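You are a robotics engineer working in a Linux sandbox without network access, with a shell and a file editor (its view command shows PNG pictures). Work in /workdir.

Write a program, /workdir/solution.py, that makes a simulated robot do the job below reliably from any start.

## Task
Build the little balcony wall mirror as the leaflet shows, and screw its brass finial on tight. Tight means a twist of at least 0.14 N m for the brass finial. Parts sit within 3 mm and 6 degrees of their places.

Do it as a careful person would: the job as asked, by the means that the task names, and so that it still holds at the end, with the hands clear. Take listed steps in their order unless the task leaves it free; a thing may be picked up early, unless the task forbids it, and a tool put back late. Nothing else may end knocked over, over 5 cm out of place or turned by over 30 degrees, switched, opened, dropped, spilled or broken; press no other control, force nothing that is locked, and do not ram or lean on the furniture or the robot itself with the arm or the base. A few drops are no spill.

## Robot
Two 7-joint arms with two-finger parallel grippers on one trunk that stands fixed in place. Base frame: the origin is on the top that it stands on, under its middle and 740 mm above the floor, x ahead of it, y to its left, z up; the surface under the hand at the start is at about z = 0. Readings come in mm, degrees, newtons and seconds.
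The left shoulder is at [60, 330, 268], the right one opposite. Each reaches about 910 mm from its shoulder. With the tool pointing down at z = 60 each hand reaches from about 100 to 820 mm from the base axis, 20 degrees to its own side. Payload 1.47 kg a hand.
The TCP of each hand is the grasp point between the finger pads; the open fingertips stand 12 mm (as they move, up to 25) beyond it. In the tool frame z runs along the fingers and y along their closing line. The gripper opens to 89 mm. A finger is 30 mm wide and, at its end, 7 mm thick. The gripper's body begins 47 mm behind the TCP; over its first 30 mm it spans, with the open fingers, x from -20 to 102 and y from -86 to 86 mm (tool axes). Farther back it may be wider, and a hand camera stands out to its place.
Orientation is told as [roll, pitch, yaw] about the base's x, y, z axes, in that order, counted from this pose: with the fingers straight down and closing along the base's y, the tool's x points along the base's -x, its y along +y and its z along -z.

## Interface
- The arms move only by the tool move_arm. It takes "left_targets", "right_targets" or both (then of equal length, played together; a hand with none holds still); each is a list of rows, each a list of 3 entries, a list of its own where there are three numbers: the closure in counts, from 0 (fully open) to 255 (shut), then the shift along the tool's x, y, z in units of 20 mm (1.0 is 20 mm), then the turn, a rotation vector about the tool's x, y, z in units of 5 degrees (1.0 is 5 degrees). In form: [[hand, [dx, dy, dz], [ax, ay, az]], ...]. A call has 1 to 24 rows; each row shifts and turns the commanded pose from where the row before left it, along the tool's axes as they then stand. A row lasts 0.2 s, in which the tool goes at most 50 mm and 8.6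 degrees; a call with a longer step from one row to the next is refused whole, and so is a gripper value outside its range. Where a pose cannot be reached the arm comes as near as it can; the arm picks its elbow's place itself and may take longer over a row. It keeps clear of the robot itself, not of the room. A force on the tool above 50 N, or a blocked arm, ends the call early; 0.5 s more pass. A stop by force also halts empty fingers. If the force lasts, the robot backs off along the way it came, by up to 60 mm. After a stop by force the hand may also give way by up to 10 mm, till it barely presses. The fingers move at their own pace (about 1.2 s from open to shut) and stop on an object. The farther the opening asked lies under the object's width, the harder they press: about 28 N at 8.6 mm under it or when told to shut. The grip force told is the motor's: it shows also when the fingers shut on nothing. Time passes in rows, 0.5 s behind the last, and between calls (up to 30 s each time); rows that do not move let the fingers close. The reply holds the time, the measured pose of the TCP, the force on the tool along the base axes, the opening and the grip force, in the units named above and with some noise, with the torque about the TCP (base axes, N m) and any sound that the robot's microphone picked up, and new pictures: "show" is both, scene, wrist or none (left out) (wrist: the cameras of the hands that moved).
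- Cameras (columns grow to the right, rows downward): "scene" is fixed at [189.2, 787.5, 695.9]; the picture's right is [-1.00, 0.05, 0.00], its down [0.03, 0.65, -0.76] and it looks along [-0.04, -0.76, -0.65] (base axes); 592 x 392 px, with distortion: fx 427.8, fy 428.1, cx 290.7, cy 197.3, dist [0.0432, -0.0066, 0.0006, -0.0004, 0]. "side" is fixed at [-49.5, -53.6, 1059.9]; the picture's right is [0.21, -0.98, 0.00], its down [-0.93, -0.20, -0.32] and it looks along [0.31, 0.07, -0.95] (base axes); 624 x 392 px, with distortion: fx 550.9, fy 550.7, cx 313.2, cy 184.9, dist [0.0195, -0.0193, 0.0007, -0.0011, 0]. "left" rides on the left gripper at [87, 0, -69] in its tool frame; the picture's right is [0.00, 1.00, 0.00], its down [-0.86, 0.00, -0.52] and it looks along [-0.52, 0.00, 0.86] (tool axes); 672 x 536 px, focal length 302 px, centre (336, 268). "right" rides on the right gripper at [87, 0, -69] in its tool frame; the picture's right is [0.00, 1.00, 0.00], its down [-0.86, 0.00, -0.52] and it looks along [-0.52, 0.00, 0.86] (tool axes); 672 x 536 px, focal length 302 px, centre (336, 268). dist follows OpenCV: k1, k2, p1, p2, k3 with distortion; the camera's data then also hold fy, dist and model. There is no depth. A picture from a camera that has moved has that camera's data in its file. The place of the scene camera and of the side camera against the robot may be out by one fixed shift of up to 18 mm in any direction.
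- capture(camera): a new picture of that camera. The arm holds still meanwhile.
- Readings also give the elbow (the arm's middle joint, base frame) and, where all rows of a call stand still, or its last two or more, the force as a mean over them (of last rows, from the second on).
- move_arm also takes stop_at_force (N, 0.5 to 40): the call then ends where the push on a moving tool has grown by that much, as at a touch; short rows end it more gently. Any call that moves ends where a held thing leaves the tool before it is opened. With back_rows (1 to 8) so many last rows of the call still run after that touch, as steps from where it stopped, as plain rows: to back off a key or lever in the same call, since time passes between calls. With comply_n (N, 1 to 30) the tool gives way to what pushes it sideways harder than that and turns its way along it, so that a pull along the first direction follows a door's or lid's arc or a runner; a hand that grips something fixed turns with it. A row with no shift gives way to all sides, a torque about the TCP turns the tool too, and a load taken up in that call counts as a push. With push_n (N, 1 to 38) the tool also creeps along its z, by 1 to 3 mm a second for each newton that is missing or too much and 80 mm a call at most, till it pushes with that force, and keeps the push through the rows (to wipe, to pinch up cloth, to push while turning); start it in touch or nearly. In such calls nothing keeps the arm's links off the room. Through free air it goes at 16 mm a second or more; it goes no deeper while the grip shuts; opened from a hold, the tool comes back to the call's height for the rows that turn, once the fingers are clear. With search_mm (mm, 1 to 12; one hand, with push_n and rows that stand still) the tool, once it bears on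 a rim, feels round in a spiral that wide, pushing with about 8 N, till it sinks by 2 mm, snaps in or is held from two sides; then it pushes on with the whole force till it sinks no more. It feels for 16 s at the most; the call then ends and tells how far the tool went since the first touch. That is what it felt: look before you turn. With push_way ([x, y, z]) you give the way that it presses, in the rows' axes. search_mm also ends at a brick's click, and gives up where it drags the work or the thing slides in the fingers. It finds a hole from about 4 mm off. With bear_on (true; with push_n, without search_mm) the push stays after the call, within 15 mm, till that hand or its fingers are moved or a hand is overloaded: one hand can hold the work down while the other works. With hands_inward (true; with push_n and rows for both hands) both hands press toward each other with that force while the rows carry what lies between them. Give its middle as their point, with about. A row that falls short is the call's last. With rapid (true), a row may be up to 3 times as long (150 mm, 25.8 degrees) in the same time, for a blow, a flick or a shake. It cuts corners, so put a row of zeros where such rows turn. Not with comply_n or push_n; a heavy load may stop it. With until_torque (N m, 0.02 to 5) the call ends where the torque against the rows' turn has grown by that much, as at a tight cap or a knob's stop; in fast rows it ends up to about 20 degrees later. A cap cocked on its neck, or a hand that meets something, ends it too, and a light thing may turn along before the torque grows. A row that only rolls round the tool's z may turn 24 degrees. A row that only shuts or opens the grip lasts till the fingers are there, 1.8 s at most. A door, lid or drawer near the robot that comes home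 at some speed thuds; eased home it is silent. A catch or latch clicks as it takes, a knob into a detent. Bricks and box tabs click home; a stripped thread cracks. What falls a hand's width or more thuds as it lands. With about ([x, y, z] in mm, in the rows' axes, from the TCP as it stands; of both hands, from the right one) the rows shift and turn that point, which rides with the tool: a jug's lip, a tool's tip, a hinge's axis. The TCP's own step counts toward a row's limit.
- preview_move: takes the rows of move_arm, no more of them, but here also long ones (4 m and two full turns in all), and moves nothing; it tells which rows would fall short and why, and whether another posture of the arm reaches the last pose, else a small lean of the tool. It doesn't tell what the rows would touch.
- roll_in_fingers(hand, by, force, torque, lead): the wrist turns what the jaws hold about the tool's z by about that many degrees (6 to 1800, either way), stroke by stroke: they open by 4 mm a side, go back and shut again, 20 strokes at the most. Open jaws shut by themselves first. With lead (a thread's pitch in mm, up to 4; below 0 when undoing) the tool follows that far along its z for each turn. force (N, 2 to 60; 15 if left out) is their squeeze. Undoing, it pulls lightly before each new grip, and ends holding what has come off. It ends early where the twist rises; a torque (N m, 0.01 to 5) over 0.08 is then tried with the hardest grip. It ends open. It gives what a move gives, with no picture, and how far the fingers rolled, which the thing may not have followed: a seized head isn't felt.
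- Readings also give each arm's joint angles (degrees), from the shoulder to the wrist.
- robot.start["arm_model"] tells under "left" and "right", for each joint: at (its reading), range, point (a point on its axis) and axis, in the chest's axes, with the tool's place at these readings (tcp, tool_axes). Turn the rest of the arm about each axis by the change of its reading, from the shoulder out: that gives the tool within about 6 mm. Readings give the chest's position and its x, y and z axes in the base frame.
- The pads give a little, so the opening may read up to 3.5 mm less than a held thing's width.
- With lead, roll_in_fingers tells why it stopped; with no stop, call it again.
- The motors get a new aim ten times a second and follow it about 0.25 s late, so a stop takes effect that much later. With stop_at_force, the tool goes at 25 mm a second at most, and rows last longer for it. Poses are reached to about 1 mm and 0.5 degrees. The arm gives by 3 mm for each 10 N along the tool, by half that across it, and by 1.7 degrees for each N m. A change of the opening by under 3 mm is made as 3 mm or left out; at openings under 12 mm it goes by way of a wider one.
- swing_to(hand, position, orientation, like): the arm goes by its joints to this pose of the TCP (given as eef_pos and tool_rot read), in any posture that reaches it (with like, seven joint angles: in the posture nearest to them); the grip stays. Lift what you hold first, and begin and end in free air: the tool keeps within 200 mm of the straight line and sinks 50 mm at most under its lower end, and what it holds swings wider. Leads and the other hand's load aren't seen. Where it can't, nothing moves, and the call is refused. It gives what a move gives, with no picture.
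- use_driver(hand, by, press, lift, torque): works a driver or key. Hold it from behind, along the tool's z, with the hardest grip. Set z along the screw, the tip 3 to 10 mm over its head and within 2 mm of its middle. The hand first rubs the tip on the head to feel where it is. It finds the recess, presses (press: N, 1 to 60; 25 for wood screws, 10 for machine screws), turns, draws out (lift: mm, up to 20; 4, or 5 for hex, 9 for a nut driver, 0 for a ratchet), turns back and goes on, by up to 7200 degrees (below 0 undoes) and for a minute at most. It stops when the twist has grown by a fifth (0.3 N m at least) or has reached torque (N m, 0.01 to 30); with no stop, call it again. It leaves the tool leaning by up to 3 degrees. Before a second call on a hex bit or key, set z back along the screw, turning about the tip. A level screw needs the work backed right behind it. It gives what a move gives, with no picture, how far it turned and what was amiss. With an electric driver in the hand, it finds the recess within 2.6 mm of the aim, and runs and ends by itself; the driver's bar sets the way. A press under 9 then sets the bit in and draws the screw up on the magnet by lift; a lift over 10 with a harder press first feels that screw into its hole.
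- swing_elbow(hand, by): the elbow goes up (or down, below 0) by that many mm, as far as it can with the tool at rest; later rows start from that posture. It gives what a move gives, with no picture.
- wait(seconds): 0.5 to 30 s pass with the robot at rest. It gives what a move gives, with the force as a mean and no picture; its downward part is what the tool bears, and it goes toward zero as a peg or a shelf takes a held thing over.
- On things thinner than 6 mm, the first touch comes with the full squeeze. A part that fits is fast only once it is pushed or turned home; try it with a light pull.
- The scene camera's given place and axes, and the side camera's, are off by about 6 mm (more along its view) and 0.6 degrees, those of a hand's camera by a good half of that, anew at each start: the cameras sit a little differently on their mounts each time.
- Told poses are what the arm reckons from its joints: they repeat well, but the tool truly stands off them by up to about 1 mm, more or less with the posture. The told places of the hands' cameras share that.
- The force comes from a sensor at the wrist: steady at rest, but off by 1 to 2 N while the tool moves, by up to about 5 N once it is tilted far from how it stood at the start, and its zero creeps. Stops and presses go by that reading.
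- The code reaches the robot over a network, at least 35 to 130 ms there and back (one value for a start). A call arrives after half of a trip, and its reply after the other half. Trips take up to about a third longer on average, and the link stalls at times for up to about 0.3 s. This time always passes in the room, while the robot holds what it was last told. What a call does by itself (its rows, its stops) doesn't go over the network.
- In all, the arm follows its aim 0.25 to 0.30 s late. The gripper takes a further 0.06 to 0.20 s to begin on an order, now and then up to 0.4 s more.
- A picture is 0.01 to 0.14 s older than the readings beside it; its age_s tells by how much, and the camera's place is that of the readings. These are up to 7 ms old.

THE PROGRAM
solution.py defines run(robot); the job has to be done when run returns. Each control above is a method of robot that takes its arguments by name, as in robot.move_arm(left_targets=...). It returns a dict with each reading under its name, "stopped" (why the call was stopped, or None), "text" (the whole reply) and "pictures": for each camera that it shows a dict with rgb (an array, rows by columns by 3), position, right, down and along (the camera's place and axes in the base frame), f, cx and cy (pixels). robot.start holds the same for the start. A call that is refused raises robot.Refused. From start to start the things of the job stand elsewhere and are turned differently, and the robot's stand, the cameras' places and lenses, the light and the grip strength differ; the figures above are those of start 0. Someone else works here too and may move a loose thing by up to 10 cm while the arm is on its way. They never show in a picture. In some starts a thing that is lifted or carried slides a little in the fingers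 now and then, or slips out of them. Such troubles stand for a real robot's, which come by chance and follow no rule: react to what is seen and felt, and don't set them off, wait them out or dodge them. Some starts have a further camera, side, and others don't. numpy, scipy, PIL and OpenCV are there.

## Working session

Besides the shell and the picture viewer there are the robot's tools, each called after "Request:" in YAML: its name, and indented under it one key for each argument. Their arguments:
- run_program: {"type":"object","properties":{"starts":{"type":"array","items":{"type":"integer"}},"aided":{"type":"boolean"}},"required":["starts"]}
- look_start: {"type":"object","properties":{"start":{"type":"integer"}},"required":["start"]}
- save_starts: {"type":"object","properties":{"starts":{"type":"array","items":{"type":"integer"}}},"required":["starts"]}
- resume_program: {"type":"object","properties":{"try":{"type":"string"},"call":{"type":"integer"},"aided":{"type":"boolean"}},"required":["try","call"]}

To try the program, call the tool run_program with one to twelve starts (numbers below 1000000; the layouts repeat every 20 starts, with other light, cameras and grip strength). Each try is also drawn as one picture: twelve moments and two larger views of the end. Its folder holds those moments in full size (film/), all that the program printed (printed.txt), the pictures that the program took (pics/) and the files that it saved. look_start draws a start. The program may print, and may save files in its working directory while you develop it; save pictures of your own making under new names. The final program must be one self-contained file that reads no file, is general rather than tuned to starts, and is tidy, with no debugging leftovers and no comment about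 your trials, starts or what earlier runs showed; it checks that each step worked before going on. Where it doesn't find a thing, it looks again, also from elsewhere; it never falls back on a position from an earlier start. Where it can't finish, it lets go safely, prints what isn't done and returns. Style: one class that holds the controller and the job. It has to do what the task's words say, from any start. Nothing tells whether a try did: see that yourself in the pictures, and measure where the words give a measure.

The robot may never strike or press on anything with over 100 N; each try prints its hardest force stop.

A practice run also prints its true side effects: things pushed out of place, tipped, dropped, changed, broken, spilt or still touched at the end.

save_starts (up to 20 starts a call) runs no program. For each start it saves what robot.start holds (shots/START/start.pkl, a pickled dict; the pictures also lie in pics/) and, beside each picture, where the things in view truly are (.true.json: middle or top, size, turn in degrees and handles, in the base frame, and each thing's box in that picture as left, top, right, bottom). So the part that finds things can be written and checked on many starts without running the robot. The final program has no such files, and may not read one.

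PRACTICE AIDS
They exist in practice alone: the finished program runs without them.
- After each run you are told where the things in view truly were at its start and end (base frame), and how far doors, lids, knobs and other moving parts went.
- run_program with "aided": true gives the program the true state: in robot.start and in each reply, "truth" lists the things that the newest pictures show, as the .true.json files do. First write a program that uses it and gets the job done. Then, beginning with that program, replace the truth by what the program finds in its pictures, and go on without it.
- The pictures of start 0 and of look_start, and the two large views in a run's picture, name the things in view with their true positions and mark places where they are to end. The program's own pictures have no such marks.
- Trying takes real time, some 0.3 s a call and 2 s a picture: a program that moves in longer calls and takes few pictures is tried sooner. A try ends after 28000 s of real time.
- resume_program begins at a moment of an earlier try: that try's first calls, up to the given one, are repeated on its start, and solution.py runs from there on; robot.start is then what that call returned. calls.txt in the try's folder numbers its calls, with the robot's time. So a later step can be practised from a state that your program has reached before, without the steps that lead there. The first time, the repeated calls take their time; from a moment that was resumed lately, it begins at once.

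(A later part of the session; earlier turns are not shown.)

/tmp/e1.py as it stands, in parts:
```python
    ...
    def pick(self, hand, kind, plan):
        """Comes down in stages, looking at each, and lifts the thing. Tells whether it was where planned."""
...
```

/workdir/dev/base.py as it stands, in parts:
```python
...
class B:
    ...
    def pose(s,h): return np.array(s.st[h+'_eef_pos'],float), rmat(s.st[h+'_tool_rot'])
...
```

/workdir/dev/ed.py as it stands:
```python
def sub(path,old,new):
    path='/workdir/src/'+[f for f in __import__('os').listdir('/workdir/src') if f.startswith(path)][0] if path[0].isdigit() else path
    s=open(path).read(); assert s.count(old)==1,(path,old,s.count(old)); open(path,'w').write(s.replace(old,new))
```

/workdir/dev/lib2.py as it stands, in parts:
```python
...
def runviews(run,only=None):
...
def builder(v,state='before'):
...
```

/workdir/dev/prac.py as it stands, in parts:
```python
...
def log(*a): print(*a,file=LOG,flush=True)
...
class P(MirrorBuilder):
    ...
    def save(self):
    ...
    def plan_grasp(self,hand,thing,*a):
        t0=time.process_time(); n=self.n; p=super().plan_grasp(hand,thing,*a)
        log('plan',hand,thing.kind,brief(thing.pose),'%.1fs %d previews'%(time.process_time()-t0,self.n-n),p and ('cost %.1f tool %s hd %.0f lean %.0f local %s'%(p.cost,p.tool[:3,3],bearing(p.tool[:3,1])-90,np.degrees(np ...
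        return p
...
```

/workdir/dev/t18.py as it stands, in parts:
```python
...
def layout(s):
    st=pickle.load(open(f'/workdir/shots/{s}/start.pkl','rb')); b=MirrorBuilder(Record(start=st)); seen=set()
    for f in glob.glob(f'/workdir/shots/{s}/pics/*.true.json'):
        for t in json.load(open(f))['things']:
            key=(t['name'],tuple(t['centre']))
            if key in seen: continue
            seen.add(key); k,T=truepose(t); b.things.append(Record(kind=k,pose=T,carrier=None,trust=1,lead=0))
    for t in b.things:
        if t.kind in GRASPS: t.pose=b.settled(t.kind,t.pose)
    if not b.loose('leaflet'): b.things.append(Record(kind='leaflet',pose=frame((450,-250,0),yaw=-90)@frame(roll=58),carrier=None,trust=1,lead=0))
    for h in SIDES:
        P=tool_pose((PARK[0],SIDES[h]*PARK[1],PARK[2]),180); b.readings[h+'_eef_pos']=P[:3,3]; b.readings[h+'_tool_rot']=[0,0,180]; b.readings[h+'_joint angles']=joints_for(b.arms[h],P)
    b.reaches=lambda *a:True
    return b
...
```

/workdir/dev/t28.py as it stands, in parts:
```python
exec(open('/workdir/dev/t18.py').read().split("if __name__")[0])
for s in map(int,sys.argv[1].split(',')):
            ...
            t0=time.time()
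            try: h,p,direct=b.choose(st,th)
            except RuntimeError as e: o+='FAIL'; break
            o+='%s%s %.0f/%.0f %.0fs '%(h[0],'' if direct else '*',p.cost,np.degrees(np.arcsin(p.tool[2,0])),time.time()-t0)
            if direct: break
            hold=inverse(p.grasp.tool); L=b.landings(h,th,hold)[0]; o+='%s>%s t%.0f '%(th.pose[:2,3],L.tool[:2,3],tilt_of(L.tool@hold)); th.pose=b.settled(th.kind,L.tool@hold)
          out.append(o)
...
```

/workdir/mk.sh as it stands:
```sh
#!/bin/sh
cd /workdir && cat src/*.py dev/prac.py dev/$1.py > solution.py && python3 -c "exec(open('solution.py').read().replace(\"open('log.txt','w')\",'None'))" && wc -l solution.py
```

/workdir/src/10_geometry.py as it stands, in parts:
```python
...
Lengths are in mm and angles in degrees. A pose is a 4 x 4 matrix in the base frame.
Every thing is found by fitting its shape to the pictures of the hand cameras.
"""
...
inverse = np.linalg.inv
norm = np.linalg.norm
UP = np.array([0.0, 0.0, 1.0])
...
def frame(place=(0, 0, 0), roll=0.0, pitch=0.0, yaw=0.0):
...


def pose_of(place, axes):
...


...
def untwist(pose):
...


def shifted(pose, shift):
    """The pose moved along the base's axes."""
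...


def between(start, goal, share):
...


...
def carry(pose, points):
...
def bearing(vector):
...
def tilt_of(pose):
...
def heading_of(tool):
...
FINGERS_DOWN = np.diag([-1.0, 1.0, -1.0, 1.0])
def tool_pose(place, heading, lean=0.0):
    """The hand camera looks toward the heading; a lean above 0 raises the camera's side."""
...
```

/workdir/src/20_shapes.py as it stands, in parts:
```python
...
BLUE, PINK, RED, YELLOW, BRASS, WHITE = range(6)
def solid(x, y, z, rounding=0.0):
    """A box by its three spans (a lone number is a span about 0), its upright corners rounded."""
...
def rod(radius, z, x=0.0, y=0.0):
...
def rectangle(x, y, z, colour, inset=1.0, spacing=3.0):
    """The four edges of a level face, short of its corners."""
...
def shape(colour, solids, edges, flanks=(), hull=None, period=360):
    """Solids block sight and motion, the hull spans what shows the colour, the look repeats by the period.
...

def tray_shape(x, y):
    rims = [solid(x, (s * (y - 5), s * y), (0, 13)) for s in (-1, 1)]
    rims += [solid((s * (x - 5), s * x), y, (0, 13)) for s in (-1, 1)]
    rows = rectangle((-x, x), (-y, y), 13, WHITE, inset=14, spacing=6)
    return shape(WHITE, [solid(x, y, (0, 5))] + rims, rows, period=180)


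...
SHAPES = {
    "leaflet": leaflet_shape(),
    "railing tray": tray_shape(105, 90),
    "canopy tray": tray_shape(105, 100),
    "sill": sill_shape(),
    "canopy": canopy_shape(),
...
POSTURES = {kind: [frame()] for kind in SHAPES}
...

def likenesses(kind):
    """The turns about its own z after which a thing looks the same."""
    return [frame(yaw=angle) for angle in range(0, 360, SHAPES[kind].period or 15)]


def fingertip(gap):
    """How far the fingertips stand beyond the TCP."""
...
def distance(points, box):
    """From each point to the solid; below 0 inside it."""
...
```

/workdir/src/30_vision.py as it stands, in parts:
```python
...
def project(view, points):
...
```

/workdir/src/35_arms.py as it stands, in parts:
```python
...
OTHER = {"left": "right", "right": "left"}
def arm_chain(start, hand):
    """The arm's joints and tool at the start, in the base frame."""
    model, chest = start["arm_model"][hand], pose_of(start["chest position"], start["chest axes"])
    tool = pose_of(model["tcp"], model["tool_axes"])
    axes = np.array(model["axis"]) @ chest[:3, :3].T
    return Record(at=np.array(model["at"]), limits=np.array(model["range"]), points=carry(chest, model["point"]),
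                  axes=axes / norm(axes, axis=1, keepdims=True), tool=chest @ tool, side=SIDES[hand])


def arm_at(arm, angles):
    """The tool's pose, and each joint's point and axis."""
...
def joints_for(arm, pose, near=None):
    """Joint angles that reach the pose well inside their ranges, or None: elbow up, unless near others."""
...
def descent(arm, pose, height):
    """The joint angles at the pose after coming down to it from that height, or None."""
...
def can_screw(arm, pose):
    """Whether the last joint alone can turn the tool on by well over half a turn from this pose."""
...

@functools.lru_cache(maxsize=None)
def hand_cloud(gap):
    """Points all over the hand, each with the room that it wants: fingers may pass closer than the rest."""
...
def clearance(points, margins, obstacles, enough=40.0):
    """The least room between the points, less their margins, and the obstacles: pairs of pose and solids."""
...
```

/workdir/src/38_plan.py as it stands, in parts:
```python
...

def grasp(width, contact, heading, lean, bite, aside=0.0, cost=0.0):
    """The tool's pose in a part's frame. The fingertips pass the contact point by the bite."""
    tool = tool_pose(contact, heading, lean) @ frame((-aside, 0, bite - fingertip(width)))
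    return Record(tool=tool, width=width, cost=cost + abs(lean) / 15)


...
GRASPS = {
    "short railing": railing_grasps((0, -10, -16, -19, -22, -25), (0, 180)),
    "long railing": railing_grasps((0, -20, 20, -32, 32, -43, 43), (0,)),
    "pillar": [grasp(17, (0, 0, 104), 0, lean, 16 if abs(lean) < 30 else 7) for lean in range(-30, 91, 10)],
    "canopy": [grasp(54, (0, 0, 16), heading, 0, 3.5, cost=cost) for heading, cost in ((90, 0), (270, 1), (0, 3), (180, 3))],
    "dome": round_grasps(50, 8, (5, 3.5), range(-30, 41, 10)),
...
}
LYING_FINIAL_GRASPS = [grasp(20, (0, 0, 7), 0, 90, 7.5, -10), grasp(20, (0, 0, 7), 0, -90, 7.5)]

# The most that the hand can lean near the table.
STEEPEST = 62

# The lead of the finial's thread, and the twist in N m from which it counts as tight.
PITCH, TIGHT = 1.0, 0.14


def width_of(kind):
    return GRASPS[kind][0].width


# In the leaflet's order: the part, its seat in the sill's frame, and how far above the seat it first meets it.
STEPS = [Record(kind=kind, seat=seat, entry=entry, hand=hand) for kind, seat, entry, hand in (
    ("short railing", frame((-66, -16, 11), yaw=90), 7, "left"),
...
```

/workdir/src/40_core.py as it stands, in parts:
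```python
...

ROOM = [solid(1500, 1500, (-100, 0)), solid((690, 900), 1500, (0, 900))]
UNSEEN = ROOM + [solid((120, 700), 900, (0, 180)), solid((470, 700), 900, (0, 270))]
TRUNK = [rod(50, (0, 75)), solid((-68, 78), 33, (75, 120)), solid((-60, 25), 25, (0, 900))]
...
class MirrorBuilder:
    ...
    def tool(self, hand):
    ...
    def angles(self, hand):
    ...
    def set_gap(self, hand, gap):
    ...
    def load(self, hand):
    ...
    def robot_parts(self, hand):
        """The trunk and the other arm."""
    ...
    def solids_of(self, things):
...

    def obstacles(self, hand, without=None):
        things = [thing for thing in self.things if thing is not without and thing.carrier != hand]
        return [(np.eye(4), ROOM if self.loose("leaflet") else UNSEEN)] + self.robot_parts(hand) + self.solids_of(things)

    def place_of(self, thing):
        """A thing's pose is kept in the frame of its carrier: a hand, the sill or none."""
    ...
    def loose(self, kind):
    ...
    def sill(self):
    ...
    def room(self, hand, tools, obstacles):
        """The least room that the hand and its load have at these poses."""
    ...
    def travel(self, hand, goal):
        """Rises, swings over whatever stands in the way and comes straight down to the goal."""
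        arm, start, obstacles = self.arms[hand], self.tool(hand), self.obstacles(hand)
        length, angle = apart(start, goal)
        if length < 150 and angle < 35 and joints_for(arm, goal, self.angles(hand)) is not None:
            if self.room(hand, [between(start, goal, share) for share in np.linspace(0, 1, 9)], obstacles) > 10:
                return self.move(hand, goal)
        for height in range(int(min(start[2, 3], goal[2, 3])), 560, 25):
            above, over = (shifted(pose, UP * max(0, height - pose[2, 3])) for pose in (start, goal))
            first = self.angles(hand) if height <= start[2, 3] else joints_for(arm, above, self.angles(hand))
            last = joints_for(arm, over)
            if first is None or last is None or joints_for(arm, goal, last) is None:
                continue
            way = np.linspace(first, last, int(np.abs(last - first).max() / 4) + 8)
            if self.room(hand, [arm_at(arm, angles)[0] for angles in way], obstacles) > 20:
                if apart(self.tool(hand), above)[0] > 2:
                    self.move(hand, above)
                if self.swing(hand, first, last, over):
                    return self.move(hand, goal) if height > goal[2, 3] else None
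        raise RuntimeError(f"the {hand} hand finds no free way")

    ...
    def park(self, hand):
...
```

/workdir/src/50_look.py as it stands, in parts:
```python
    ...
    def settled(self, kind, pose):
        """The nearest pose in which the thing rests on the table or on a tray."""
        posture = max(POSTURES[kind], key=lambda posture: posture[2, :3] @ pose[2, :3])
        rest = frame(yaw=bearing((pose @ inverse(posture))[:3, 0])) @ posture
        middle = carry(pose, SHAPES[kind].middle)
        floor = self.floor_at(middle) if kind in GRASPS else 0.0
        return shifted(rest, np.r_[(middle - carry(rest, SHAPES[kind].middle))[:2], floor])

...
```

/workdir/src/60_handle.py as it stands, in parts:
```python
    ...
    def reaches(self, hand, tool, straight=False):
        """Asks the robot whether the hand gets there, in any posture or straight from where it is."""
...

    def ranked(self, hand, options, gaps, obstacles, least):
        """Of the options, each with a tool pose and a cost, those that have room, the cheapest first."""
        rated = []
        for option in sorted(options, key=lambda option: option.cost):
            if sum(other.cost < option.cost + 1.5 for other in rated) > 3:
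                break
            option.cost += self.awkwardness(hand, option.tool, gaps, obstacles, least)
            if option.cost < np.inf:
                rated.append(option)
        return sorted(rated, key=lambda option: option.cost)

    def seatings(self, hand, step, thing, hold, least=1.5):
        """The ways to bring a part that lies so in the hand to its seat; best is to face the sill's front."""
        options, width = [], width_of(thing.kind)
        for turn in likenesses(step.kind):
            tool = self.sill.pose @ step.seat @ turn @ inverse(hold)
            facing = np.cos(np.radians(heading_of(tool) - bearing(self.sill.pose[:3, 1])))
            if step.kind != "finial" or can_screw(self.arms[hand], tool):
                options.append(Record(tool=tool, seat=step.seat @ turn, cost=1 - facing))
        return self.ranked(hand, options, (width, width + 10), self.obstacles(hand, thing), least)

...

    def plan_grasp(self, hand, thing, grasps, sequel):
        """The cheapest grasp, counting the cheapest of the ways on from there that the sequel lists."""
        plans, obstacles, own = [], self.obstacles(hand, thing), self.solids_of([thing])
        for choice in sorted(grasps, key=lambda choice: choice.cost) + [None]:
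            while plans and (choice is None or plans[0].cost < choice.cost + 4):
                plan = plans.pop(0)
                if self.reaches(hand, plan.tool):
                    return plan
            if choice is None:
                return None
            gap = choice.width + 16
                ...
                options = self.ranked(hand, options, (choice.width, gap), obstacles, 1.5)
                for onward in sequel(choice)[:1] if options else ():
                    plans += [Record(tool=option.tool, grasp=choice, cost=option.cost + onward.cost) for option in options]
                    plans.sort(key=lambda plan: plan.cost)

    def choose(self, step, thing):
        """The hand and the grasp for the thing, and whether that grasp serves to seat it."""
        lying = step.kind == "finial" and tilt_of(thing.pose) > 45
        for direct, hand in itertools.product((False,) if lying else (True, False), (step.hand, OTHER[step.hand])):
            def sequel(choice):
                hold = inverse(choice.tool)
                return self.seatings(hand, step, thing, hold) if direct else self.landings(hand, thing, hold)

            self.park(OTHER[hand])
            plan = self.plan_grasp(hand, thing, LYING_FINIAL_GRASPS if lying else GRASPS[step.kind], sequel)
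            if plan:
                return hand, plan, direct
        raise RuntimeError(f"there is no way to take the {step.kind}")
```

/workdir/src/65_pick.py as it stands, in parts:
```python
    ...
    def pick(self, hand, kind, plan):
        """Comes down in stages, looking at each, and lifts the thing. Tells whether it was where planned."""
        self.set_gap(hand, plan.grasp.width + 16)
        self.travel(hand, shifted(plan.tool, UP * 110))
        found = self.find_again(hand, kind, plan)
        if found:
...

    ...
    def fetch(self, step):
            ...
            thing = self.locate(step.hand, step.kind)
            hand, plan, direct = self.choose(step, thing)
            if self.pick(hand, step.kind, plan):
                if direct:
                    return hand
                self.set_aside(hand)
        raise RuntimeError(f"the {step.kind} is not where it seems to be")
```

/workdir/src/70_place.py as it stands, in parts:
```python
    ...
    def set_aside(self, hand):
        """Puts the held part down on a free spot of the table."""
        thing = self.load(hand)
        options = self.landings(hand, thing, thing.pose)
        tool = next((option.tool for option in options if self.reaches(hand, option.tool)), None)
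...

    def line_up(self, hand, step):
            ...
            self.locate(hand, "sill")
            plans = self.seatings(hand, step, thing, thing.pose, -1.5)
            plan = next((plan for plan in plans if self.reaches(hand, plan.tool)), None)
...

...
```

```bash
cd /workdir && cat > dev/run_x.py <<'E'
def run(robot):
    b=P(robot); data=[]
    def ok(hand,tool):
        step = untwist(inverse(b.tool(hand)) @ tool)
        t=robot.preview_move(**{hand+'_targets':[[b.closures[hand], (step[:3] / 20).tolist(), (step[3:] / 5).tolist()]]})['text']
        r=('every row is in reach' in t or 'another posture of the arm reaches' in t); data.append((hand,tool,r,t)); return r,t
    def limit(hand,f,lo=60,hi=260):
        why=''
        for _ in range(5):
            d=(lo+hi)/2; r,t=ok(hand,f(d))
            if r: hi=d
            else: lo=d; why=t[t.index('row 1:')+6:].split(';')[0][-14:]
        return '%.0f(%.0f%s|%s)'%(hi,clearance(carry(f(hi),hand_cloud(34)[0]),0.0,b.robot_parts(hand),99),'' if descent(b.arms[hand],f(hi),0) is None else '+',why.split()[-1] if why else '')
    def at(way,d,z): return np.array([60+d*np.cos(np.radians(way)),-330+d*np.sin(np.radians(way)),z])
    try:
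        b.things.append(Record(kind='leaflet',pose=frame((500,-250,0),yaw=-90)@frame(roll=58),carrier=None,trust=1,lead=0))
        b.park('right'); b.set_gap('left',34); b.set_gap('right',34); b.travel('left',tool_pose((260,0,330),180))
        for hand in ('left','right'):
            way=60
            for lean in (0,15,30,45):
                log(hand,'face, lean',-lean,[limit(hand,lambda d:tool_pose(at(way,d,z),way+180,-lean)) for z in (28,140)])
            for lean in (15,30):
                log(hand,'side roll',lean,[limit(hand,lambda d:frame(at(way,d,z),0,lean,way)@tool_pose((0,0,0),-90)) for z in (28,140)])
            log(hand,'back, lean 30',[limit(hand,lambda d:tool_pose(at(way,d,z),way,30)) for z in (28,140)])
            if hand=='left': b.park('left'); b.travel('right',tool_pose((280,-150,330),180))
    except Exception: log(traceback.format_exc()); print(traceback.format_exc()[-100:])
    pickle.dump(data,open('previews.pkl','wb')); b.save()
E
./mk.sh run_x
```

```text
1548 solution.py
```

Request:
run_program:
  starts: [7]
  aided: true

```text
start 7: the program ran to its end; ended at 27 s after 146 calls; force stops 0; side effects: none; picture: runs/024_start7/film.png
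truly, at the start (base frame, mm): mirror wall sill middle [333.0, 62.0, 88.0], turned 73.0 degrees; short railing middle [304.0, 351.0, 24.0], turned -103.0 degrees; short railing middle [282.0, 257.0, 24.0], turned -103.0 degrees; long railing middle [352.0, 290.0, 24.0], turned -103.0 degrees; turned pillar middle [251.0, 355.0, 66.0], turned -103.0 degrees; turned pillar middle [232.0, 277.0, 66.0], turned -103.0 degrees; red canopy middle [353.0, -187.0, 16.0], turned -90.0 degrees; white dome middle [39.0, -141.0, 14.0], turned -75.0 degrees; brass finial middle [59.0, -231.0, 10.0], turned -71.0 degrees; balcony mirror leaflet middle [549.0, -224.0, 133.0], turned -93.0 degrees; canopy tray middle [314.0, -187.0, 7.0], turned -90.0 degrees; railing tray middle [298.0, 303.0, 8.0], turned -103.0 degrees
truly, at the end (base frame, mm): mirror wall sill middle [333.0, 62.0, 88.0], turned 73.0 degrees; short railing middle [304.0, 351.0, 24.0], turned -103.0 degrees; short railing middle [282.0, 257.0, 24.0], turned -103.0 degrees; long railing middle [352.0, 290.0, 24.0], turned -103.0 degrees; turned pillar middle [251.0, 355.0, 66.0], turned -103.0 degrees; turned pillar middle [232.0, 277.0, 66.0], turned -103.0 degrees; red canopy middle [353.0, -187.0, 16.0], turned -90.0 degrees; white dome middle [39.0, -141.0, 14.0], turned -75.0 degrees; brass finial middle [59.0, -231.0, 10.0], turned -71.0 degrees; canopy tray middle [314.0, -187.0, 7.0], turned -90.0 degrees; balcony mirror leaflet middle [549.0, -224.0, 133.0], turned -93.0 degrees
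```

```bash
cd /workdir && cat runs/024_start7/log.txt | cut -c1-200 | head -30
```

```text
left face, lean 0 ['185(70+|arm)', '198(71+|arm)']
left face, lean -15 ['116(32+|arm)', '166(62+|arm)']
left face, lean -30 ['91(4+|body)', '141(62+|arm)']
left face, lean -45 ['98(8+|body)', '116(38+|arm)']
left side roll 15 ['135(25+|body)', '160(34+|body)']
left side roll 30 ['110(12+|body)', '141(24+|arm)']
left back, lean 30 ['116(-1+|body)', '191(54+|arm)']
right face, lean 0 ['122(8|shoulder))', '135(8|body)']
right face, lean -15 ['98(13|shoulder))', '98(-7+|body)']
right face, lean -30 ['91(4+|body)', '91(12+|body)']
right face, lean -45 ['91(2+|body)', '91(14+|body)']
right side roll 15 ['129(19|body)', '122(-1+|body)']
right side roll 30 ['110(12+|body)', '104(-6+|body)']
right back, lean 30 ['116(-1+|body)', '122(-15+|body)']
```

```bash
cd /workdir && grep -n "REFUSED" runs/023_start7/log.txt | cut -c1-250; python3 - <<'E'
exec(open('/workdir/dev/lib2.py').read())
V=runviews('023_start7'); v=V[max(V)]; b=builder(v,None); hand='left'
goal=tool_pose((250,480,500),180); arm=b.arms[hand]; start=b.tool(hand); obstacles=b.obstacles(hand)
print(b.angles(hand))
for height in range(int(min(start[2, 3], goal[2, 3])), 560, 25):
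    above, over = (shifted(pose, UP * max(0, height - pose[2, 3])) for pose in (start, goal))
    first = b.angles(hand) if height <= start[2, 3] else joints_for(arm, above, b.angles(hand)); last = joints_for(arm, over)
    if first is None or last is None: print(height,first,last); continue
    way = np.linspace(first, last, int(np.abs(last - first).max() / 4) + 8)
    print(height,last,[round(b.room(hand, [arm_at(arm, angles)[0] for angles in way], [o])) for o in obstacles])
V=runviews('019_start5'); ns=sorted(V); print(ns[:8])
ims=[cv2.resize(V[n].rgb[100:500,130:560],None,fx=1.15,fy=1.15) for n in ns[:3]]
cv2.imwrite('pics/a.png',np.hstack(ims)[...,::-1])
E
```

```text
[ 81.4  28.5  -3.9  51.3 -18.  106.1 103.7]
400 [-38.24 -33.62   0.01 100.54   0.   113.09 -38.25] [40, 40, 40, 40, 40, 40, 16]
425 [-38.24 -33.62   0.01 100.54   0.   113.09 -38.25] [40, 40, 40, 40, 40, 40, 19]
450 None [-38.24 -33.62   0.01 100.54   0.   113.09 -38.25]
475 None [-38.24 -33.62   0.01 100.54   0.   113.09 -38.25]
500 None [-38.24 -33.62   0.01 100.54   0.   113.09 -38.25]
525 None [-38.24 -30.55   0.01  93.54   0.   117.02 -38.25]
550 None [-38.24 -27.06   0.01  85.84  -0.   121.23 -38.25]
count mismatch 7 6
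[311, 314, 321, 324, 327, 363]
```

View /workdir/pics/a.png

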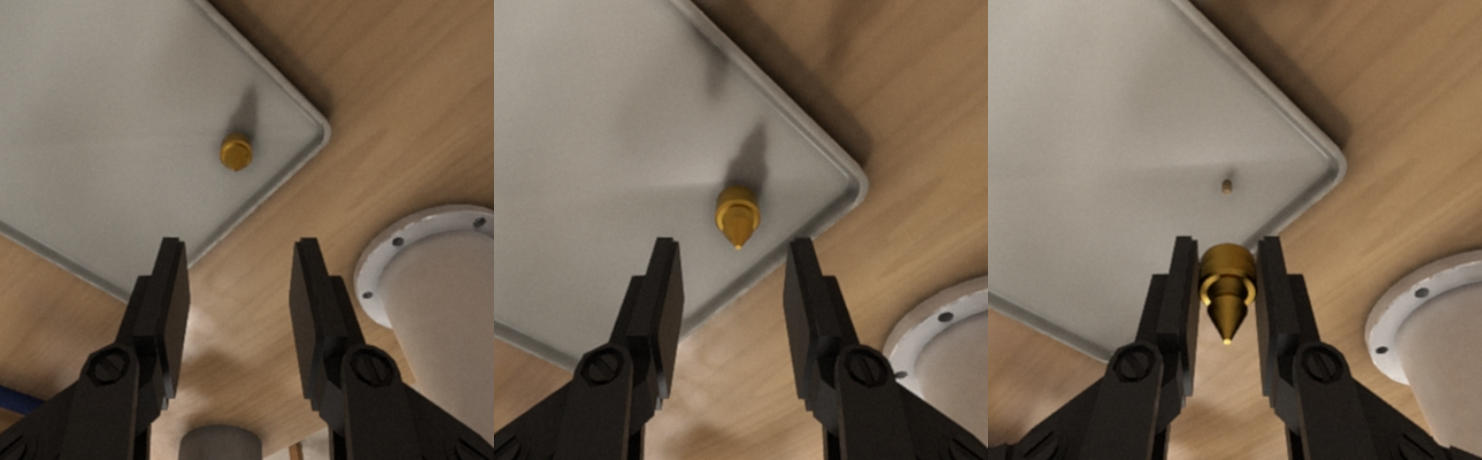

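```bash
cd /workdir && python3 - <<'E'
exec(open('/workdir/dev/lib2.py').read())
ims=[]
for s in (0,7,12,16):
    st=pickle.load(open(f'/workdir/shots/{s}/start.pkl','rb')); p=st['pictures']['scene']
    v=Record(camera=pose_of(p['position'],[p[n] for n in ('right','down','along')]),focal=p['f'],centre=np.array([p['cx'],p['cy']]))
    im=np.ascontiguousarray(p['rgb'][...,::-1])
    for y in (-900,-800,-700,-600,500,600):
        q=project(v,np.array([(x,y,0) for x in np.linspace(-100,700,9)])); cv2.polylines(im,[q.astype(np.int32)],False,(0,255,0),1); cv2.putText(im,str(y),tuple(q[0].astype(int)),0,0.35,(0,0,255))
    for x in (-100,0,600,700):
        q=project(v,np.array([(x,y,0) for y in np.linspace(-900,600,9)])); cv2.polylines(im,[q.astype(np.int32)],False,(255,0,0),1)
    ims.append(im)
cv2.imwrite('pics/a.png',np.vstack([np.hstack(ims[:2]),np.hstack(ims[2:])]))
E
```

```text
(no output)
```

View /workdir/pics/a.png

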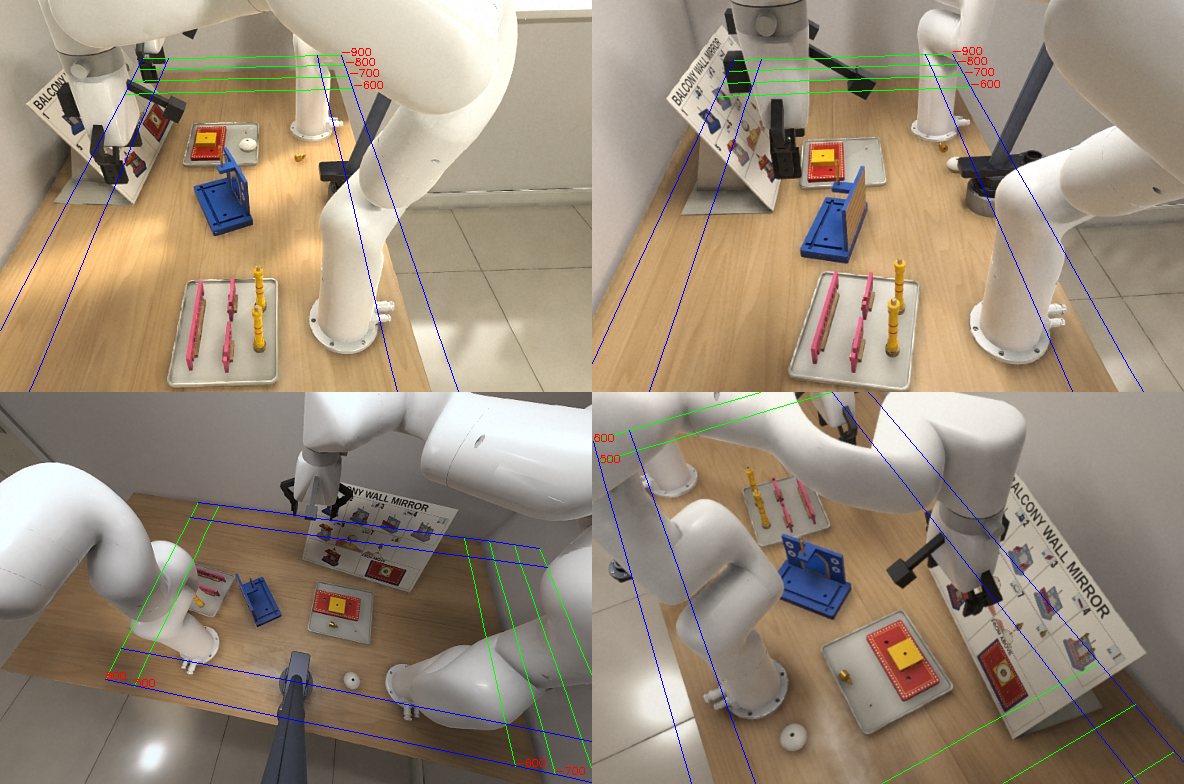

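```bash
cd /workdir && cat > /tmp/e3.py <<'E'
exec(open('/workdir/dev/ed.py').read())
sub('40','ROOM = [solid(1500, 1500, (-100, 0)), solid((690, 900), 1500, (0, 900))]','ROOM = [solid(1500, 1500, (-100, 0)), solid((690, 900), 1500, (0, 900)), solid(1500, (-900, -730), (0, 900))]')
sub('20','def tray_shape(x, y):','def tray_shape(x, y, pegs=()):')
sub('20','''    rows = rectangle((-x, x), (-y, y), 13, WHITE, inset=14, spacing=6)
    return shape(WHITE, [solid(x, y, (0, 5))] + rims, rows, period=180)''','''    rows = rectangle((-x, x), (-y, y), 13, WHITE, inset=14, spacing=6)
    return shape(WHITE, [solid(x, y, (0, 5))] + rims + [rod(2.5, (0, 12), *peg) for peg in pegs], rows, period=180)''')
sub('20','tray_shape(105, 100)','tray_shape(105, 100, [(55, -62), (-55, 62)])')
sub('38','''LYING_FINIAL_GRASPS = [grasp(20, (0, 0, 7), 0, 90, 7.5, -10), grasp(20, (0, 0, 7), 0, -90, 7.5)]
''','''
# Grasps that serve only to bring a part to a better place: across the finial at any angle, or by its ends.
SPARE_GRASPS = {
    **GRASPS,
    "finial": [grasp(20, (0, 0, 7), 0, lean, bite, aside, (7.5 - bite) / 3)
               for lean in range(-135, 136, 15) for aside in (0, -10, 10) for bite in (7.5, 3.5)]
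    + [grasp(32, (0, 0, 16), 0, 0, 4.5, aside, 8, roll) for aside in (0, -10, 10) for roll in (-90, 90)],
}
''')
sub('38','''def grasp(width, contact, heading, lean, bite, aside=0.0, cost=0.0):
    """The tool's pose in a part's frame. The fingertips pass the contact point by the bite."""
    tool = tool_pose(contact, heading, lean) @ frame((-aside, 0, bite - fingertip(width)))''','''def grasp(width, contact, heading, lean, bite, aside=0.0, cost=0.0, roll=0.0):
    """The tool's pose in a part's frame. The fingertips pass the contact point by the bite."""
    tool = frame(contact, roll, lean, heading) @ FINGERS_DOWN @ frame((-aside, 0, bite - fingertip(width)))''')
sub('38','''

def width_of(kind):
    return GRASPS[kind][0].width

''','')
s=open('/workdir/src/60_handle.py').read()
a=s.index('    def seatings('); b=s.index('    def plan_grasp(')
s=s[:a]+'''    def seatings(self, hand, step, thing, hold, width, least=1.5):
        """The ways to bring a part that lies so in the hand to its seat; best is to face the sill's front."""
        options = []
        for turn in likenesses(step.kind):
            tool = self.sill.pose @ step.seat @ turn @ inverse(hold)
            facing = np.cos(np.radians(heading_of(tool) - bearing(self.sill.pose[:3, 1])))
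            if step.kind != "finial" or can_screw(self.arms[hand], tool):
                options.append(Record(tool=tool, seat=step.seat @ turn, cost=1 - facing))
        return self.ranked(hand, options, (width, width + 10), self.obstacles(hand, thing), least)

    def free_spots(self, hand, thing):
        """The places on the table that are most open and easiest to reach, each with a cost."""
        spots = np.array(list(itertools.product(range(160, 561, 20), range(-560, 561, 20), [0])), float)
        obstacles = self.obstacles(hand, thing)[1:]
        low, high = (np.min([distance(carry(inverse(pose), spots + UP * z), box)
                             for pose, solids in obstacles for box in solids], axis=0).clip(0, 140) for z in (8, 110))
        stretch = np.abs(norm((spots - self.arms[hand].points[0])[:, :2], axis=1) - 380)
        costs = (280 - low - high) / 40 + stretch / 50 + np.abs(spots[:, 1]) / 300 + 99 * ((low < 55) | (high < 75))
        chosen = []
        for i in np.argsort(costs):
            if len(chosen) < 5 and costs[i] < 99 and all(norm(spots[i] - spot) > 70 for _, spot in chosen):
                chosen.append((costs[i], spots[i]))
        return chosen

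    def landings(self, hand, thing, hold, width):
        """The ways to put down a part that lies so in the hand: upright if it can stand, else lying."""
        model, options = SHAPES[thing.kind], []
        upright = np.degrees(np.arctan2(hold[0, 2], -hold[2, 2]))
        for lean in {np.clip(upright, -STEEPEST, STEEPEST), upright - np.copysign(90, upright), 0.0}:
            tool = tool_pose((0, 0, 0), 0, lean)
            tilt = tilt_of(tool @ hold)
            stands = tilt < STANDS[thing.kind]
            foot = np.r_[carry(tool @ hold, model.middle)[:2], carry(tool @ hold, model.points)[:, 2].min()]
            tool = shifted(tool, -foot)
            clear = carry(tool, hand_cloud(width + 10)[0])[:, 2].min() > 0.5
            if clear and abs(lean) <= STEEPEST and (stands or abs(tilt - 90) < 3):
                options += [Record(tool=frame(spot, yaw=heading) @ tool, cost=cost + 10 * (not stands))
                            for cost, spot in self.free_spots(hand, thing) for heading in range(0, 360, 30)]
        return self.ranked(hand, options, (width, width + 10), self.obstacles(hand, thing), 0.5)

'''+s[b:]
a=s.index('    def choose(')
s=s[:a]+'''    def choose(self, step, thing):
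        """The plan for taking the thing, and whether its grasp serves to seat it."""
        hands, plans = (step.hand, OTHER[step.hand]), []
        for hand in hands:
            plan = self.plan_grasp(hand, thing, GRASPS[step.kind], functools.partial(self.seatings, hand, step, thing))
            if plan:
                return plan, True
        for hand in hands:
            plans += [self.plan_grasp(hand, thing, SPARE_GRASPS[step.kind], functools.partial(self.landings, hand, thing))]
        if not any(plans):
            raise RuntimeError(f"there is no way to take the {step.kind}")
        return min(filter(None, plans), key=lambda plan: plan.cost), False

'''
open('/workdir/src/60_handle.py','w').write(s)
sub('60','''        plans, obstacles, own = [], self.obstacles(hand, thing), self.solids_of([thing])
''','''        self.park(OTHER[hand])
        plans, obstacles, own = [], self.obstacles(hand, thing), self.solids_of([thing])
''')
sub('60','''                if self.reaches(hand, plan.tool):
                    return plan
''','''                if self.reaches(hand, plan.tool) and self.reaches(hand, shifted(plan.tool, UP * 110)):
                    return plan
''')
sub('60','''                for onward in sequel(choice)[:1] if options else ():
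                    plans += [Record(tool=option.tool, grasp=choice, cost=option.cost + onward.cost) for option in options]
''','''                for onward in sequel(inverse(choice.tool), choice.width)[:1] if options else ():
                    plans += [Record(hand=hand, tool=option.tool, grasp=choice, cost=option.cost + onward.cost)
                              for option in options]
''')
sub('38','''STEEPEST = 62
''','''STEEPEST = 62

# Let go with less than this tilt, a part comes to stand on the table.
STANDS = {"short railing": 3, "long railing": 3, "pillar": 0, "canopy": 3, "dome": 15, "finial": 31}
''')
sub('65','''            hand, plan, direct = self.choose(step, thing)
            if self.pick(hand, step.kind, plan):
                if direct:
                    return hand
                self.set_aside(hand)
''','''            plan, direct = self.choose(step, thing)
            if self.pick(plan.hand, step.kind, plan):
                if direct:
                    return plan.hand
                self.set_aside(plan.hand)
''')
sub('65','''        self.set_gap(hand, plan.grasp.width + 16)
        self.travel(''','''        self.park(OTHER[hand])
        self.set_gap(hand, plan.grasp.width + 16)
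        self.travel(''')
sub('70','self.landings(hand, thing, thing.pose)','self.landings(hand, thing, thing.pose, thing.width)')
sub('70','self.seatings(hand, step, thing, thing.pose, -1.5)','self.seatings(hand, step, thing, thing.pose, thing.width, -1.5)')
sub('40','''    def obstacles(self, hand, without=None):
        things = [thing for thing in self.things if thing is not without and thing.carrier != hand]
        return [(np.eye(4), ROOM if self.loose("leaflet") else UNSEEN)] + self.robot_parts(hand) + self.solids_of(things)
''','''    def scenery(self, hand, without=None):
        things = [thing for thing in self.things if thing is not without and thing.carrier != hand]
        return [(np.eye(4), ROOM if self.loose("leaflet") else UNSEEN)] + self.solids_of(things)

    def obstacles(self, hand, without=None):
        return self.scenery(hand, without) + self.robot_parts(hand)
''')
sub('40','''        arm, start, obstacles = self.arms[hand], self.tool(hand), self.obstacles(hand)
''','''        def free(tools, room):
            return self.room(hand, tools, self.scenery(hand)) > room and self.room(hand, tools, self.robot_parts(hand)) > 3

        arm, start = self.arms[hand], self.tool(hand)
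''')
sub('40','if self.room(hand, [between(start, goal, share) for share in np.linspace(0, 1, 9)], obstacles) > 10:','if free([between(start, goal, share) for share in np.linspace(0, 1, 9)], 10):')
sub('40','if self.room(hand, [arm_at(arm, angles)[0] for angles in way], obstacles) > 20:','if free([arm_at(arm, angles)[0] for angles in way], 20):')
sub('dev/t28.py','try: h,p,direct=b.choose(st,th)','try: p,direct=b.choose(st,th); h=p.hand')
sub('dev/t28.py','b.landings(h,th,hold)','b.landings(h,th,hold,p.grasp.width)')
sub('dev/t28.py',"o+='%s%s %.0f/%.0f %.0fs '%(h[0],'' if direct else '*',p.cost,","o+='%s%s %.0f w%d/%.0f %.0fs '%(h[0],'' if direct else '*',p.cost,p.grasp.width,")
sub('dev/t18.py','b.reaches=lambda *a:True',"b.reaches=lambda h,t,*a: h=='right' or min(norm((carry(t,(0,0,-z))-(60,-330,0))[:2]) for z in (250,330))>185")
E
python3 /tmp/e3.py
(python3 dev/t28.py 0,1,2,3,4,5,6,7,8,9 '[7]' > /tmp/a.txt 2>&1 &  python3 dev/t28.py 10,11,12,13,14,15,16,17,18,19 '[7]' > /tmp/b.txt 2>&1; wait); cat /tmp/a.txt /tmp/b.txt
```

```text
Still running in the background as job /tmp/bash_jobs.1000/182126965548 (pid 4933).
```

```bash
cd /workdir; cat /tmp/a.txt /tmp/b.txt; ls /tmp/bash_jobs.1000/182126965548; uptime; ps aux | grep t28 | head -3
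```

```text
0 l* 24 w20/-15 53s [ 115. -173.]>[455. 120.] t90 l* 12 w20/0 90s [444. 120.]>[460. 101.] t28 r 8 w20/0 1s 
1 l* 22 w20/-15 32s [ 114. -186.]>[447. 232.] t90 r 8 w20/0 1s 
2 l* 20 w20/0 68s [ 130. -146.]>[432. 255.] t90 l* 12 w20/0 87s [426. 252.]>[449. 276.] t28 r 9 w20/0 1s 
3 l* 10 w20/60 25s [ 242. -369.]>[413. 447.] t30 l 8 w20/0 2s 
4 l 9 w20/0 2s 
5 l 8 w20/0 2s 
6 l* 10 w20/60 48s [100. -86.]>[427. 213.] t30 r 7 w20/0 1s 
7 l* 26 w20/-30 6s [  54. -216.]>[380. 529.] t90 l* 11 w20/60 46s [380. 524.]>[380. 525.] t30 l 7 w20/0 2s 
8 l* 24 w32/-30 7s [  83. -211.]>[449. 265.] t90 r 7 w20/0 1s 
9 l* 21 w20/30 57s [ 166. -199.]>[416. 174.] t90 l* 10 w20/60 52s [412. 166.]>[407. 173.] t30 r 8 w20/0 1s 
10 l* 23 w20/15 32s [ 176. -182.]>[385. 123.] t90 r 8 w20/0 1s 
11 l* 22 w20/15 55s [  79. -172.]>[367. 548.] t90 l* 11 w20/60 47s [368. 546.]>[345. 560.] t30 l 7 w20/0 2s 
12 l* 16 w20/0 79s [214. -83.]>[449. 316.] t28 l 8 w20/0 2s 
13 l* 10 w20/60 53s [ 145. -151.]>[487. 173.] t30 r 8 w20/0 1s 
14 l* 20 w20/0 68s [ 116. -141.]>[445. 308.] t90 l 7 w20/0 2s 
15 l* 21 w20/-15 27s [ 123. -219.]>[192. -13.] t90 r 9 w20/0 1s 
16 r* 28 w32/45 3s [ 221. -387.]>[ 440. -130.] t90 r 8 w20/0 1s 
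17 r* 29 w20/-30 7s [ 227. -367.]>[ 330. -566.] t90 r* 14 w20/0 54s [ 326. -568.]>[451.  36.] t28 r 9 w20/0 1s 
18 r* 12 w20/60 5s [ 131. -235.]>[ 345. -560.] t30 r 8 w20/0 1s 
19 l* 24 w20/-15 45s [  88. -190.]>[383. 535.] t90 l* 11 w20/60 45s [388. 526.]>[380. 525.] t30 l 7 w20/0 2s 
pid
rc
stderr
stdout
waiter
 23:06:26 up  4:27,  0 users,  load average: 0.03, 0.02, 0.17
agent     5069  0.0  0.0   4320  2616 ?        S    23:06   0:00 grep t28
```

```bash
cd /workdir && cat > /tmp/e4.py <<'E'
exec(open('/workdir/dev/ed.py').read())
sub('60','''    def ranked(self, hand, options, gaps, obstacles, least):
''','''    def ranked(self, hand, options, gaps, obstacles, least, most=24):
''')
sub('60','''            if sum(other.cost < option.cost + 1.5 for other in rated) > 3:
''','''            if len(rated) == most or sum(other.cost < option.cost + 1.5 for other in rated) > 3:
''')
sub('60','''    def landings(self, hand, thing, hold, width):''','''    def landings(self, hand, thing, spots, hold, width, most=1):''')
sub('60','''                options += [Record(tool=frame(spot, yaw=heading) @ tool, cost=cost + 10 * (not stands))
                            for cost, spot in self.free_spots(hand, thing) for heading in range(0, 360, 30)]
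        return self.ranked(hand, options, (width, width + 10), self.obstacles(hand, thing), 0.5)
''','''                options += [Record(tool=frame(spot, yaw=heading) @ tool, cost=cost + (tilt / 15 if stands else 10))
                            for cost, spot in spots for heading in range(0, 360, 30)]
        return self.ranked(hand, options, (width, width + 10), self.obstacles(hand, thing), 0.5, most)
''')
sub('60','''            plans += [self.plan_grasp(hand, thing, SPARE_GRASPS[step.kind], functools.partial(self.landings, hand, thing))]
''','''            sequel = functools.partial(self.landings, hand, thing, self.free_spots(hand, thing))
            plans.append(self.plan_grasp(hand, thing, SPARE_GRASPS[step.kind], sequel))
''')
sub('60','''        obstacles = self.obstacles(hand, thing)[1:]
''','''        obstacles = self.scenery(hand, thing)[1:] + [(np.eye(4), TRUNK)]
''')
sub('70','self.landings(hand, thing, thing.pose, thing.width)','self.landings(hand, thing, self.free_spots(hand, thing), thing.pose, thing.width, 20)')
sub('50','''        posture = max(POSTURES[kind], key=lambda posture: posture[2, :3] @ pose[2, :3])
''','''        pose, posture = max(itertools.product([pose @ turn for turn in likenesses(kind)], POSTURES[kind]),
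                            key=lambda pair: round(pair[0][2, :3] @ pair[1][2, :3], 5))
''')
sub('20','''def likenesses(kind):''','''@functools.lru_cache(maxsize=None)
def likenesses(kind):''')
sub('dev/t28.py','b.landings(h,th,hold,p.grasp.width)','b.landings(h,th,b.free_spots(h,th),hold,p.grasp.width,20)')
E
python3 /tmp/e4.py
(timeout 500 python3 dev/t28.py 0,1,2,3,6,7,8,9 '[7]' > /tmp/a.txt 2>&1 & timeout 500 python3 dev/t28.py 10,11,12,14,15,16,17,18,19 '[7]' > /tmp/b.txt 2>&1; wait); cat /tmp/a.txt /tmp/b.txt
```

```text
0 l* 24 w20/-15 6s [ 115. -173.]>[455. 120.] t90 l* 14 w20/0 7s [444. 120.]>[460. 101.] t28 r 8 w20/0 1s 
1 l* 22 w20/-15 5s [ 114. -186.]>[447. 232.] t90 l* 15 w20/0 8s [448. 234.]>[449. 236.] t28 r 8 w20/0 1s 
2 l* 22 w20/0 6s [ 130. -146.]>[457. 270.] t90 l* 14 w20/0 7s [454. 268.]>[449. 276.] t28 r 9 w20/0 1s 
3 l* 13 w20/60 7s [ 242. -369.]>[413. 447.] t30 l 8 w20/0 3s 
6 l* 14 w20/60 7s [100. -86.]>[427. 213.] t30 r 7 w20/0 1s 
7 l* 27 w20/-30 2s [  54. -216.]>[380. 529.] t90 l* 13 w20/60 7s [380. 524.]>[380. 525.] t30 l 7 w20/0 2s 
8 l* 26 w32/-30 3s [  83. -211.]>[449. 265.] t90 r* 12 w20/60 7s [432. 274.]>[ 345. -560.] t30 r 7 w20/0 1s 
9 l* 22 w20/-30 7s [ 166. -199.]>[426. 184.] t90 r* 16 w20/0 7s [434. 188.]>[ 379. -560.] t28 r 8 w20/0 1s 
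10 l* 23 w20/0 6s [ 176. -182.]>[370. 103.] t90 l* 12 w20/60 7s [372. 106.]>[373. 107.] t30 r 8 w20/0 1s 
11 l* 22 w20/-15 6s [  79. -172.]>[353. 572.] t90 l* 13 w20/60 7s [352. 574.]>[345. 560.] t30 l 7 w20/0 2s 
12 l* 18 w20/0 6s [214. -83.]>[449. 316.] t28 l 8 w20/0 2s 
14 l* 21 w20/0 7s [ 116. -141.]>[450. 317.] t90 l* 14 w20/0 7s [448. 314.]>[449. 316.] t28 l 7 w20/0 2s 
15 l* 21 w20/-15 5s [ 123. -219.]>[192. -13.] t90 r* 15 w20/0 8s [194. -12.]>[180.  39.] t28 r 8 w20/0 1s 
16 r* 29 w32/45 3s [ 221. -387.]>[ 440. -130.] t90 l* 14 w20/0 8s [ 424. -120.]>[449. 336.] t28 l 9 w20/0 3s 
17 r* 30 w20/-30 3s [ 227. -367.]>[ 330. -566.] t90 r* 16 w20/0 7s [ 326. -568.]>[451.  36.] t28 r 9 w20/0 1s 
18 r* 14 w20/60 3s [ 131. -235.]>[ 345. -560.] t30 r 8 w20/0 1s 
19 l* 24 w20/-15 6s [  88. -190.]>[383. 535.] t90 l* 13 w20/60 7s [388. 526.]>[380. 525.] t30 l 7 w20/0 3s 
```

```bash
cd /workdir && cat > /tmp/e5.py <<'E'
exec(open('/workdir/dev/ed.py').read())
sub('60','''        costs = (280 - low - high) / 40 + stretch / 50 + np.abs(spots[:, 1]) / 300 + 99 * ((low < 55) | (high < 75))
''','''        haul = norm(spots - self.place_of(thing)[:3, 3], axis=1) + np.abs(spots[:, 1])
        costs = (280 - low - high) / 40 + stretch / 50 + haul / 300 + 99 * ((low < 55) | (high < 75))
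''')
sub('dev/prac.py',"log('plan',hand,thing.kind,","log('plan',hand,a[1].func.__name__[:4],thing.kind,")
E
python3 /tmp/e5.py; ./mk.sh run_a
```

```text
1556 solution.py
```

Request:
run_program:
  starts: [0,7,16]
  aided: true

```text
start 0: the program ran to its end; ended at 497 s after 475 calls; force stops 0; side effects: none; picture: runs/025_start0/film.png
truly, at the start (base frame, mm): mirror wall sill middle [303.0, 4.0, 88.0], turned 111.0 degrees; short railing middle [266.0, 381.0, 24.0], turned -91.0 degrees; short railing middle [264.0, 285.0, 24.0], turned -91.0 degrees; long railing middle [325.0, 332.0, 24.0], turned -91.0 degrees; turned pillar middle [213.0, 375.0, 66.0], turned -91.0 degrees; turned pillar middle [211.0, 295.0, 66.0], turned -91.0 degrees; red canopy middle [356.0, -262.0, 16.0], turned -91.0 degrees; white dome middle [247.0, -237.0, 19.0], turned 76.0 degrees; brass finial middle [101.0, -181.0, 10.0], turned -151.0 degrees; balcony mirror leaflet middle [589.0, -231.0, 133.0], turned -95.0 degrees; canopy tray middle [317.0, -262.0, 7.0], turned -91.0 degrees; railing tray middle [270.0, 333.0, 8.0], turned -91.0 degrees
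truly, at the end (base frame, mm): mirror wall sill middle [305.0, 2.0, 88.0], turned 111.0 degrees; short railing middle [286.0, 66.0, 30.0], turned -159.0 degrees; short railing middle [333.0, -58.0, 30.0], turned -159.0 degrees; long railing middle [332.0, 13.0, 30.0], turned 111.0 degrees; turned pillar middle [328.0, -38.0, 68.0], turned -156.0 degrees; turned pillar middle [295.0, 48.0, 68.0], turned 18.0 degrees; red canopy middle [301.0, 1.0, 129.0], turned 111.0 degrees; white dome middle [295.0, -1.0, 154.0], turned -85.0 degrees; brass finial middle [101.0, -181.0, 10.0], turned -151.0 degrees
d on its way: {self.readings['stopped']}")
RuntimeError: the left hand was stopped on its way: None

start 7: the program ran to its end; ended at 339 s after 245 calls; force stops 0; side effects: none; picture: runs/025_start7/film.png
truly, at the start (base frame, mm): mirror wall sill middle [333.0, 62.0, 88.0], turned 73.0 degrees; short railing middle [304.0, 351.0, 24.0], turned -103.0 degrees; short railing middle [282.0, 257.0, 24.0], turned -103.0 degrees; long railing middle [352.0, 290.0, 24.0], turned -103.0 degrees; turned pillar middle [251.0, 355.0, 66.0], turned -103.0 degrees; turned pillar middle [232.0, 277.0, 66.0], turned -103.0 degrees; red canopy middle [353.0, -187.0, 16.0], turned -90.0 degrees; white dome middle [39.0, -141.0, 14.0], turned -75.0 degrees; brass finial middle [59.0, -231.0, 10.0], turned -71.0 degrees; balcony mirror leaflet middle [549.0, -224.0, 133.0], turned -93.0 degrees; canopy tray middle [314.0, -187.0, 7.0], turned -90.0 degrees; railing tray middle [298.0, 303.0, 8.0], turned -103.0 degrees
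truly, at the end (base frame, mm): mirror wall sill middle [334.0, 60.0, 88.0], turned 73.0 degrees; short railing middle [358.0, 122.0, 30.0], turned 163.0 degrees; short railing middle [319.0, -4.0, 30.0], turned 162.0 degrees; long railing middle [362.0, 52.0, 30.0], turned 73.0 degrees; turned pillar middle [327.0, 14.0, 68.0], turned 177.0 degrees; turned pillar middle [354.0, 102.0, 68.0], turned -104.0 degrees; red canopy middle [331.0, 61.0, 129.0], turned 73.0 degrees; white dome middle [39.0, -141.0, 14.0], turned -75.0 degrees; brass finial middle [59.0, -231.0, 10.0], turned -71.0 degrees; railing tray middle [299.0, 303.0, 8.0], turned -103.0 degrees; canopy tray middle [314.0, -187.0, 7.0], turned -90.0 degrees; balcony mirror leaflet middle [549.0, -224.0, 133.0], turned -93.0 degrees
e RuntimeError(f"the {hand} hand finds no free way")
RuntimeError: the right hand finds no free way

start 16: the program ran to its end; ended at 137 s after 78 calls; force stops 0; side effects: jh side1 is still touched; picture: runs/025_start16/film.png
truly, at the start (base frame, mm): mirror wall sill middle [242.0, -163.0, 88.0], turned -52.0 degrees; short railing middle [286.0, 144.0, 24.0], turned -97.0 degrees; short railing middle [275.0, 48.0, 24.0], turned -97.0 degrees; long railing middle [340.0, 89.0, 24.0], turned -97.0 degrees; turned pillar middle [232.0, 142.0, 66.0], turned -97.0 degrees; turned pillar middle [223.0, 63.0, 66.0], turned -97.0 degrees; red canopy middle [344.0, -412.0, 16.0], turned -89.0 degrees; white dome middle [89.0, -458.0, 14.0], turned 5.0 degrees; brass finial middle [225.0, -402.0, 15.0], turned -74.0 degrees; balcony mirror leaflet middle [576.0, -456.0, 133.0], turned -99.0 degrees; canopy tray middle [305.0, -413.0, 7.0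], turned -89.0 degrees; railing tray middle [285.0, 95.0, 8.0], turned -97.0 degrees
truly, at the end (base frame, mm): mirror wall sill middle [242.0, -163.0, 88.0], turned -52.0 degrees; short railing middle [197.0, -114.0, 264.0], turned 39.0 degrees; short railing middle [275.0, 48.0, 24.0], turned -97.0 degrees; long railing middle [340.0, 89.0, 24.0], turned -97.0 degrees; turned pillar middle [232.0, 142.0, 66.0], turned -97.0 degrees; turned pillar middle [223.0, 63.0, 66.0], turned -97.0 degrees; red canopy middle [344.0, -412.0, 16.0], turned -89.0 degrees; white dome middle [89.0, -458.0, 14.0], turned 5.0 degrees; brass finial middle [225.0, -402.0, 15.0], turned -74.0 degrees; railing tray middle [285.0, 95.0, 8.0], turned -97.0 degrees; canopy tray middle [305.0, -413.0, 7.0], turned -89.0 degrees
d on its way: {self.readings['stopped']}")
RuntimeError: the left hand was stopped on its way: None
```

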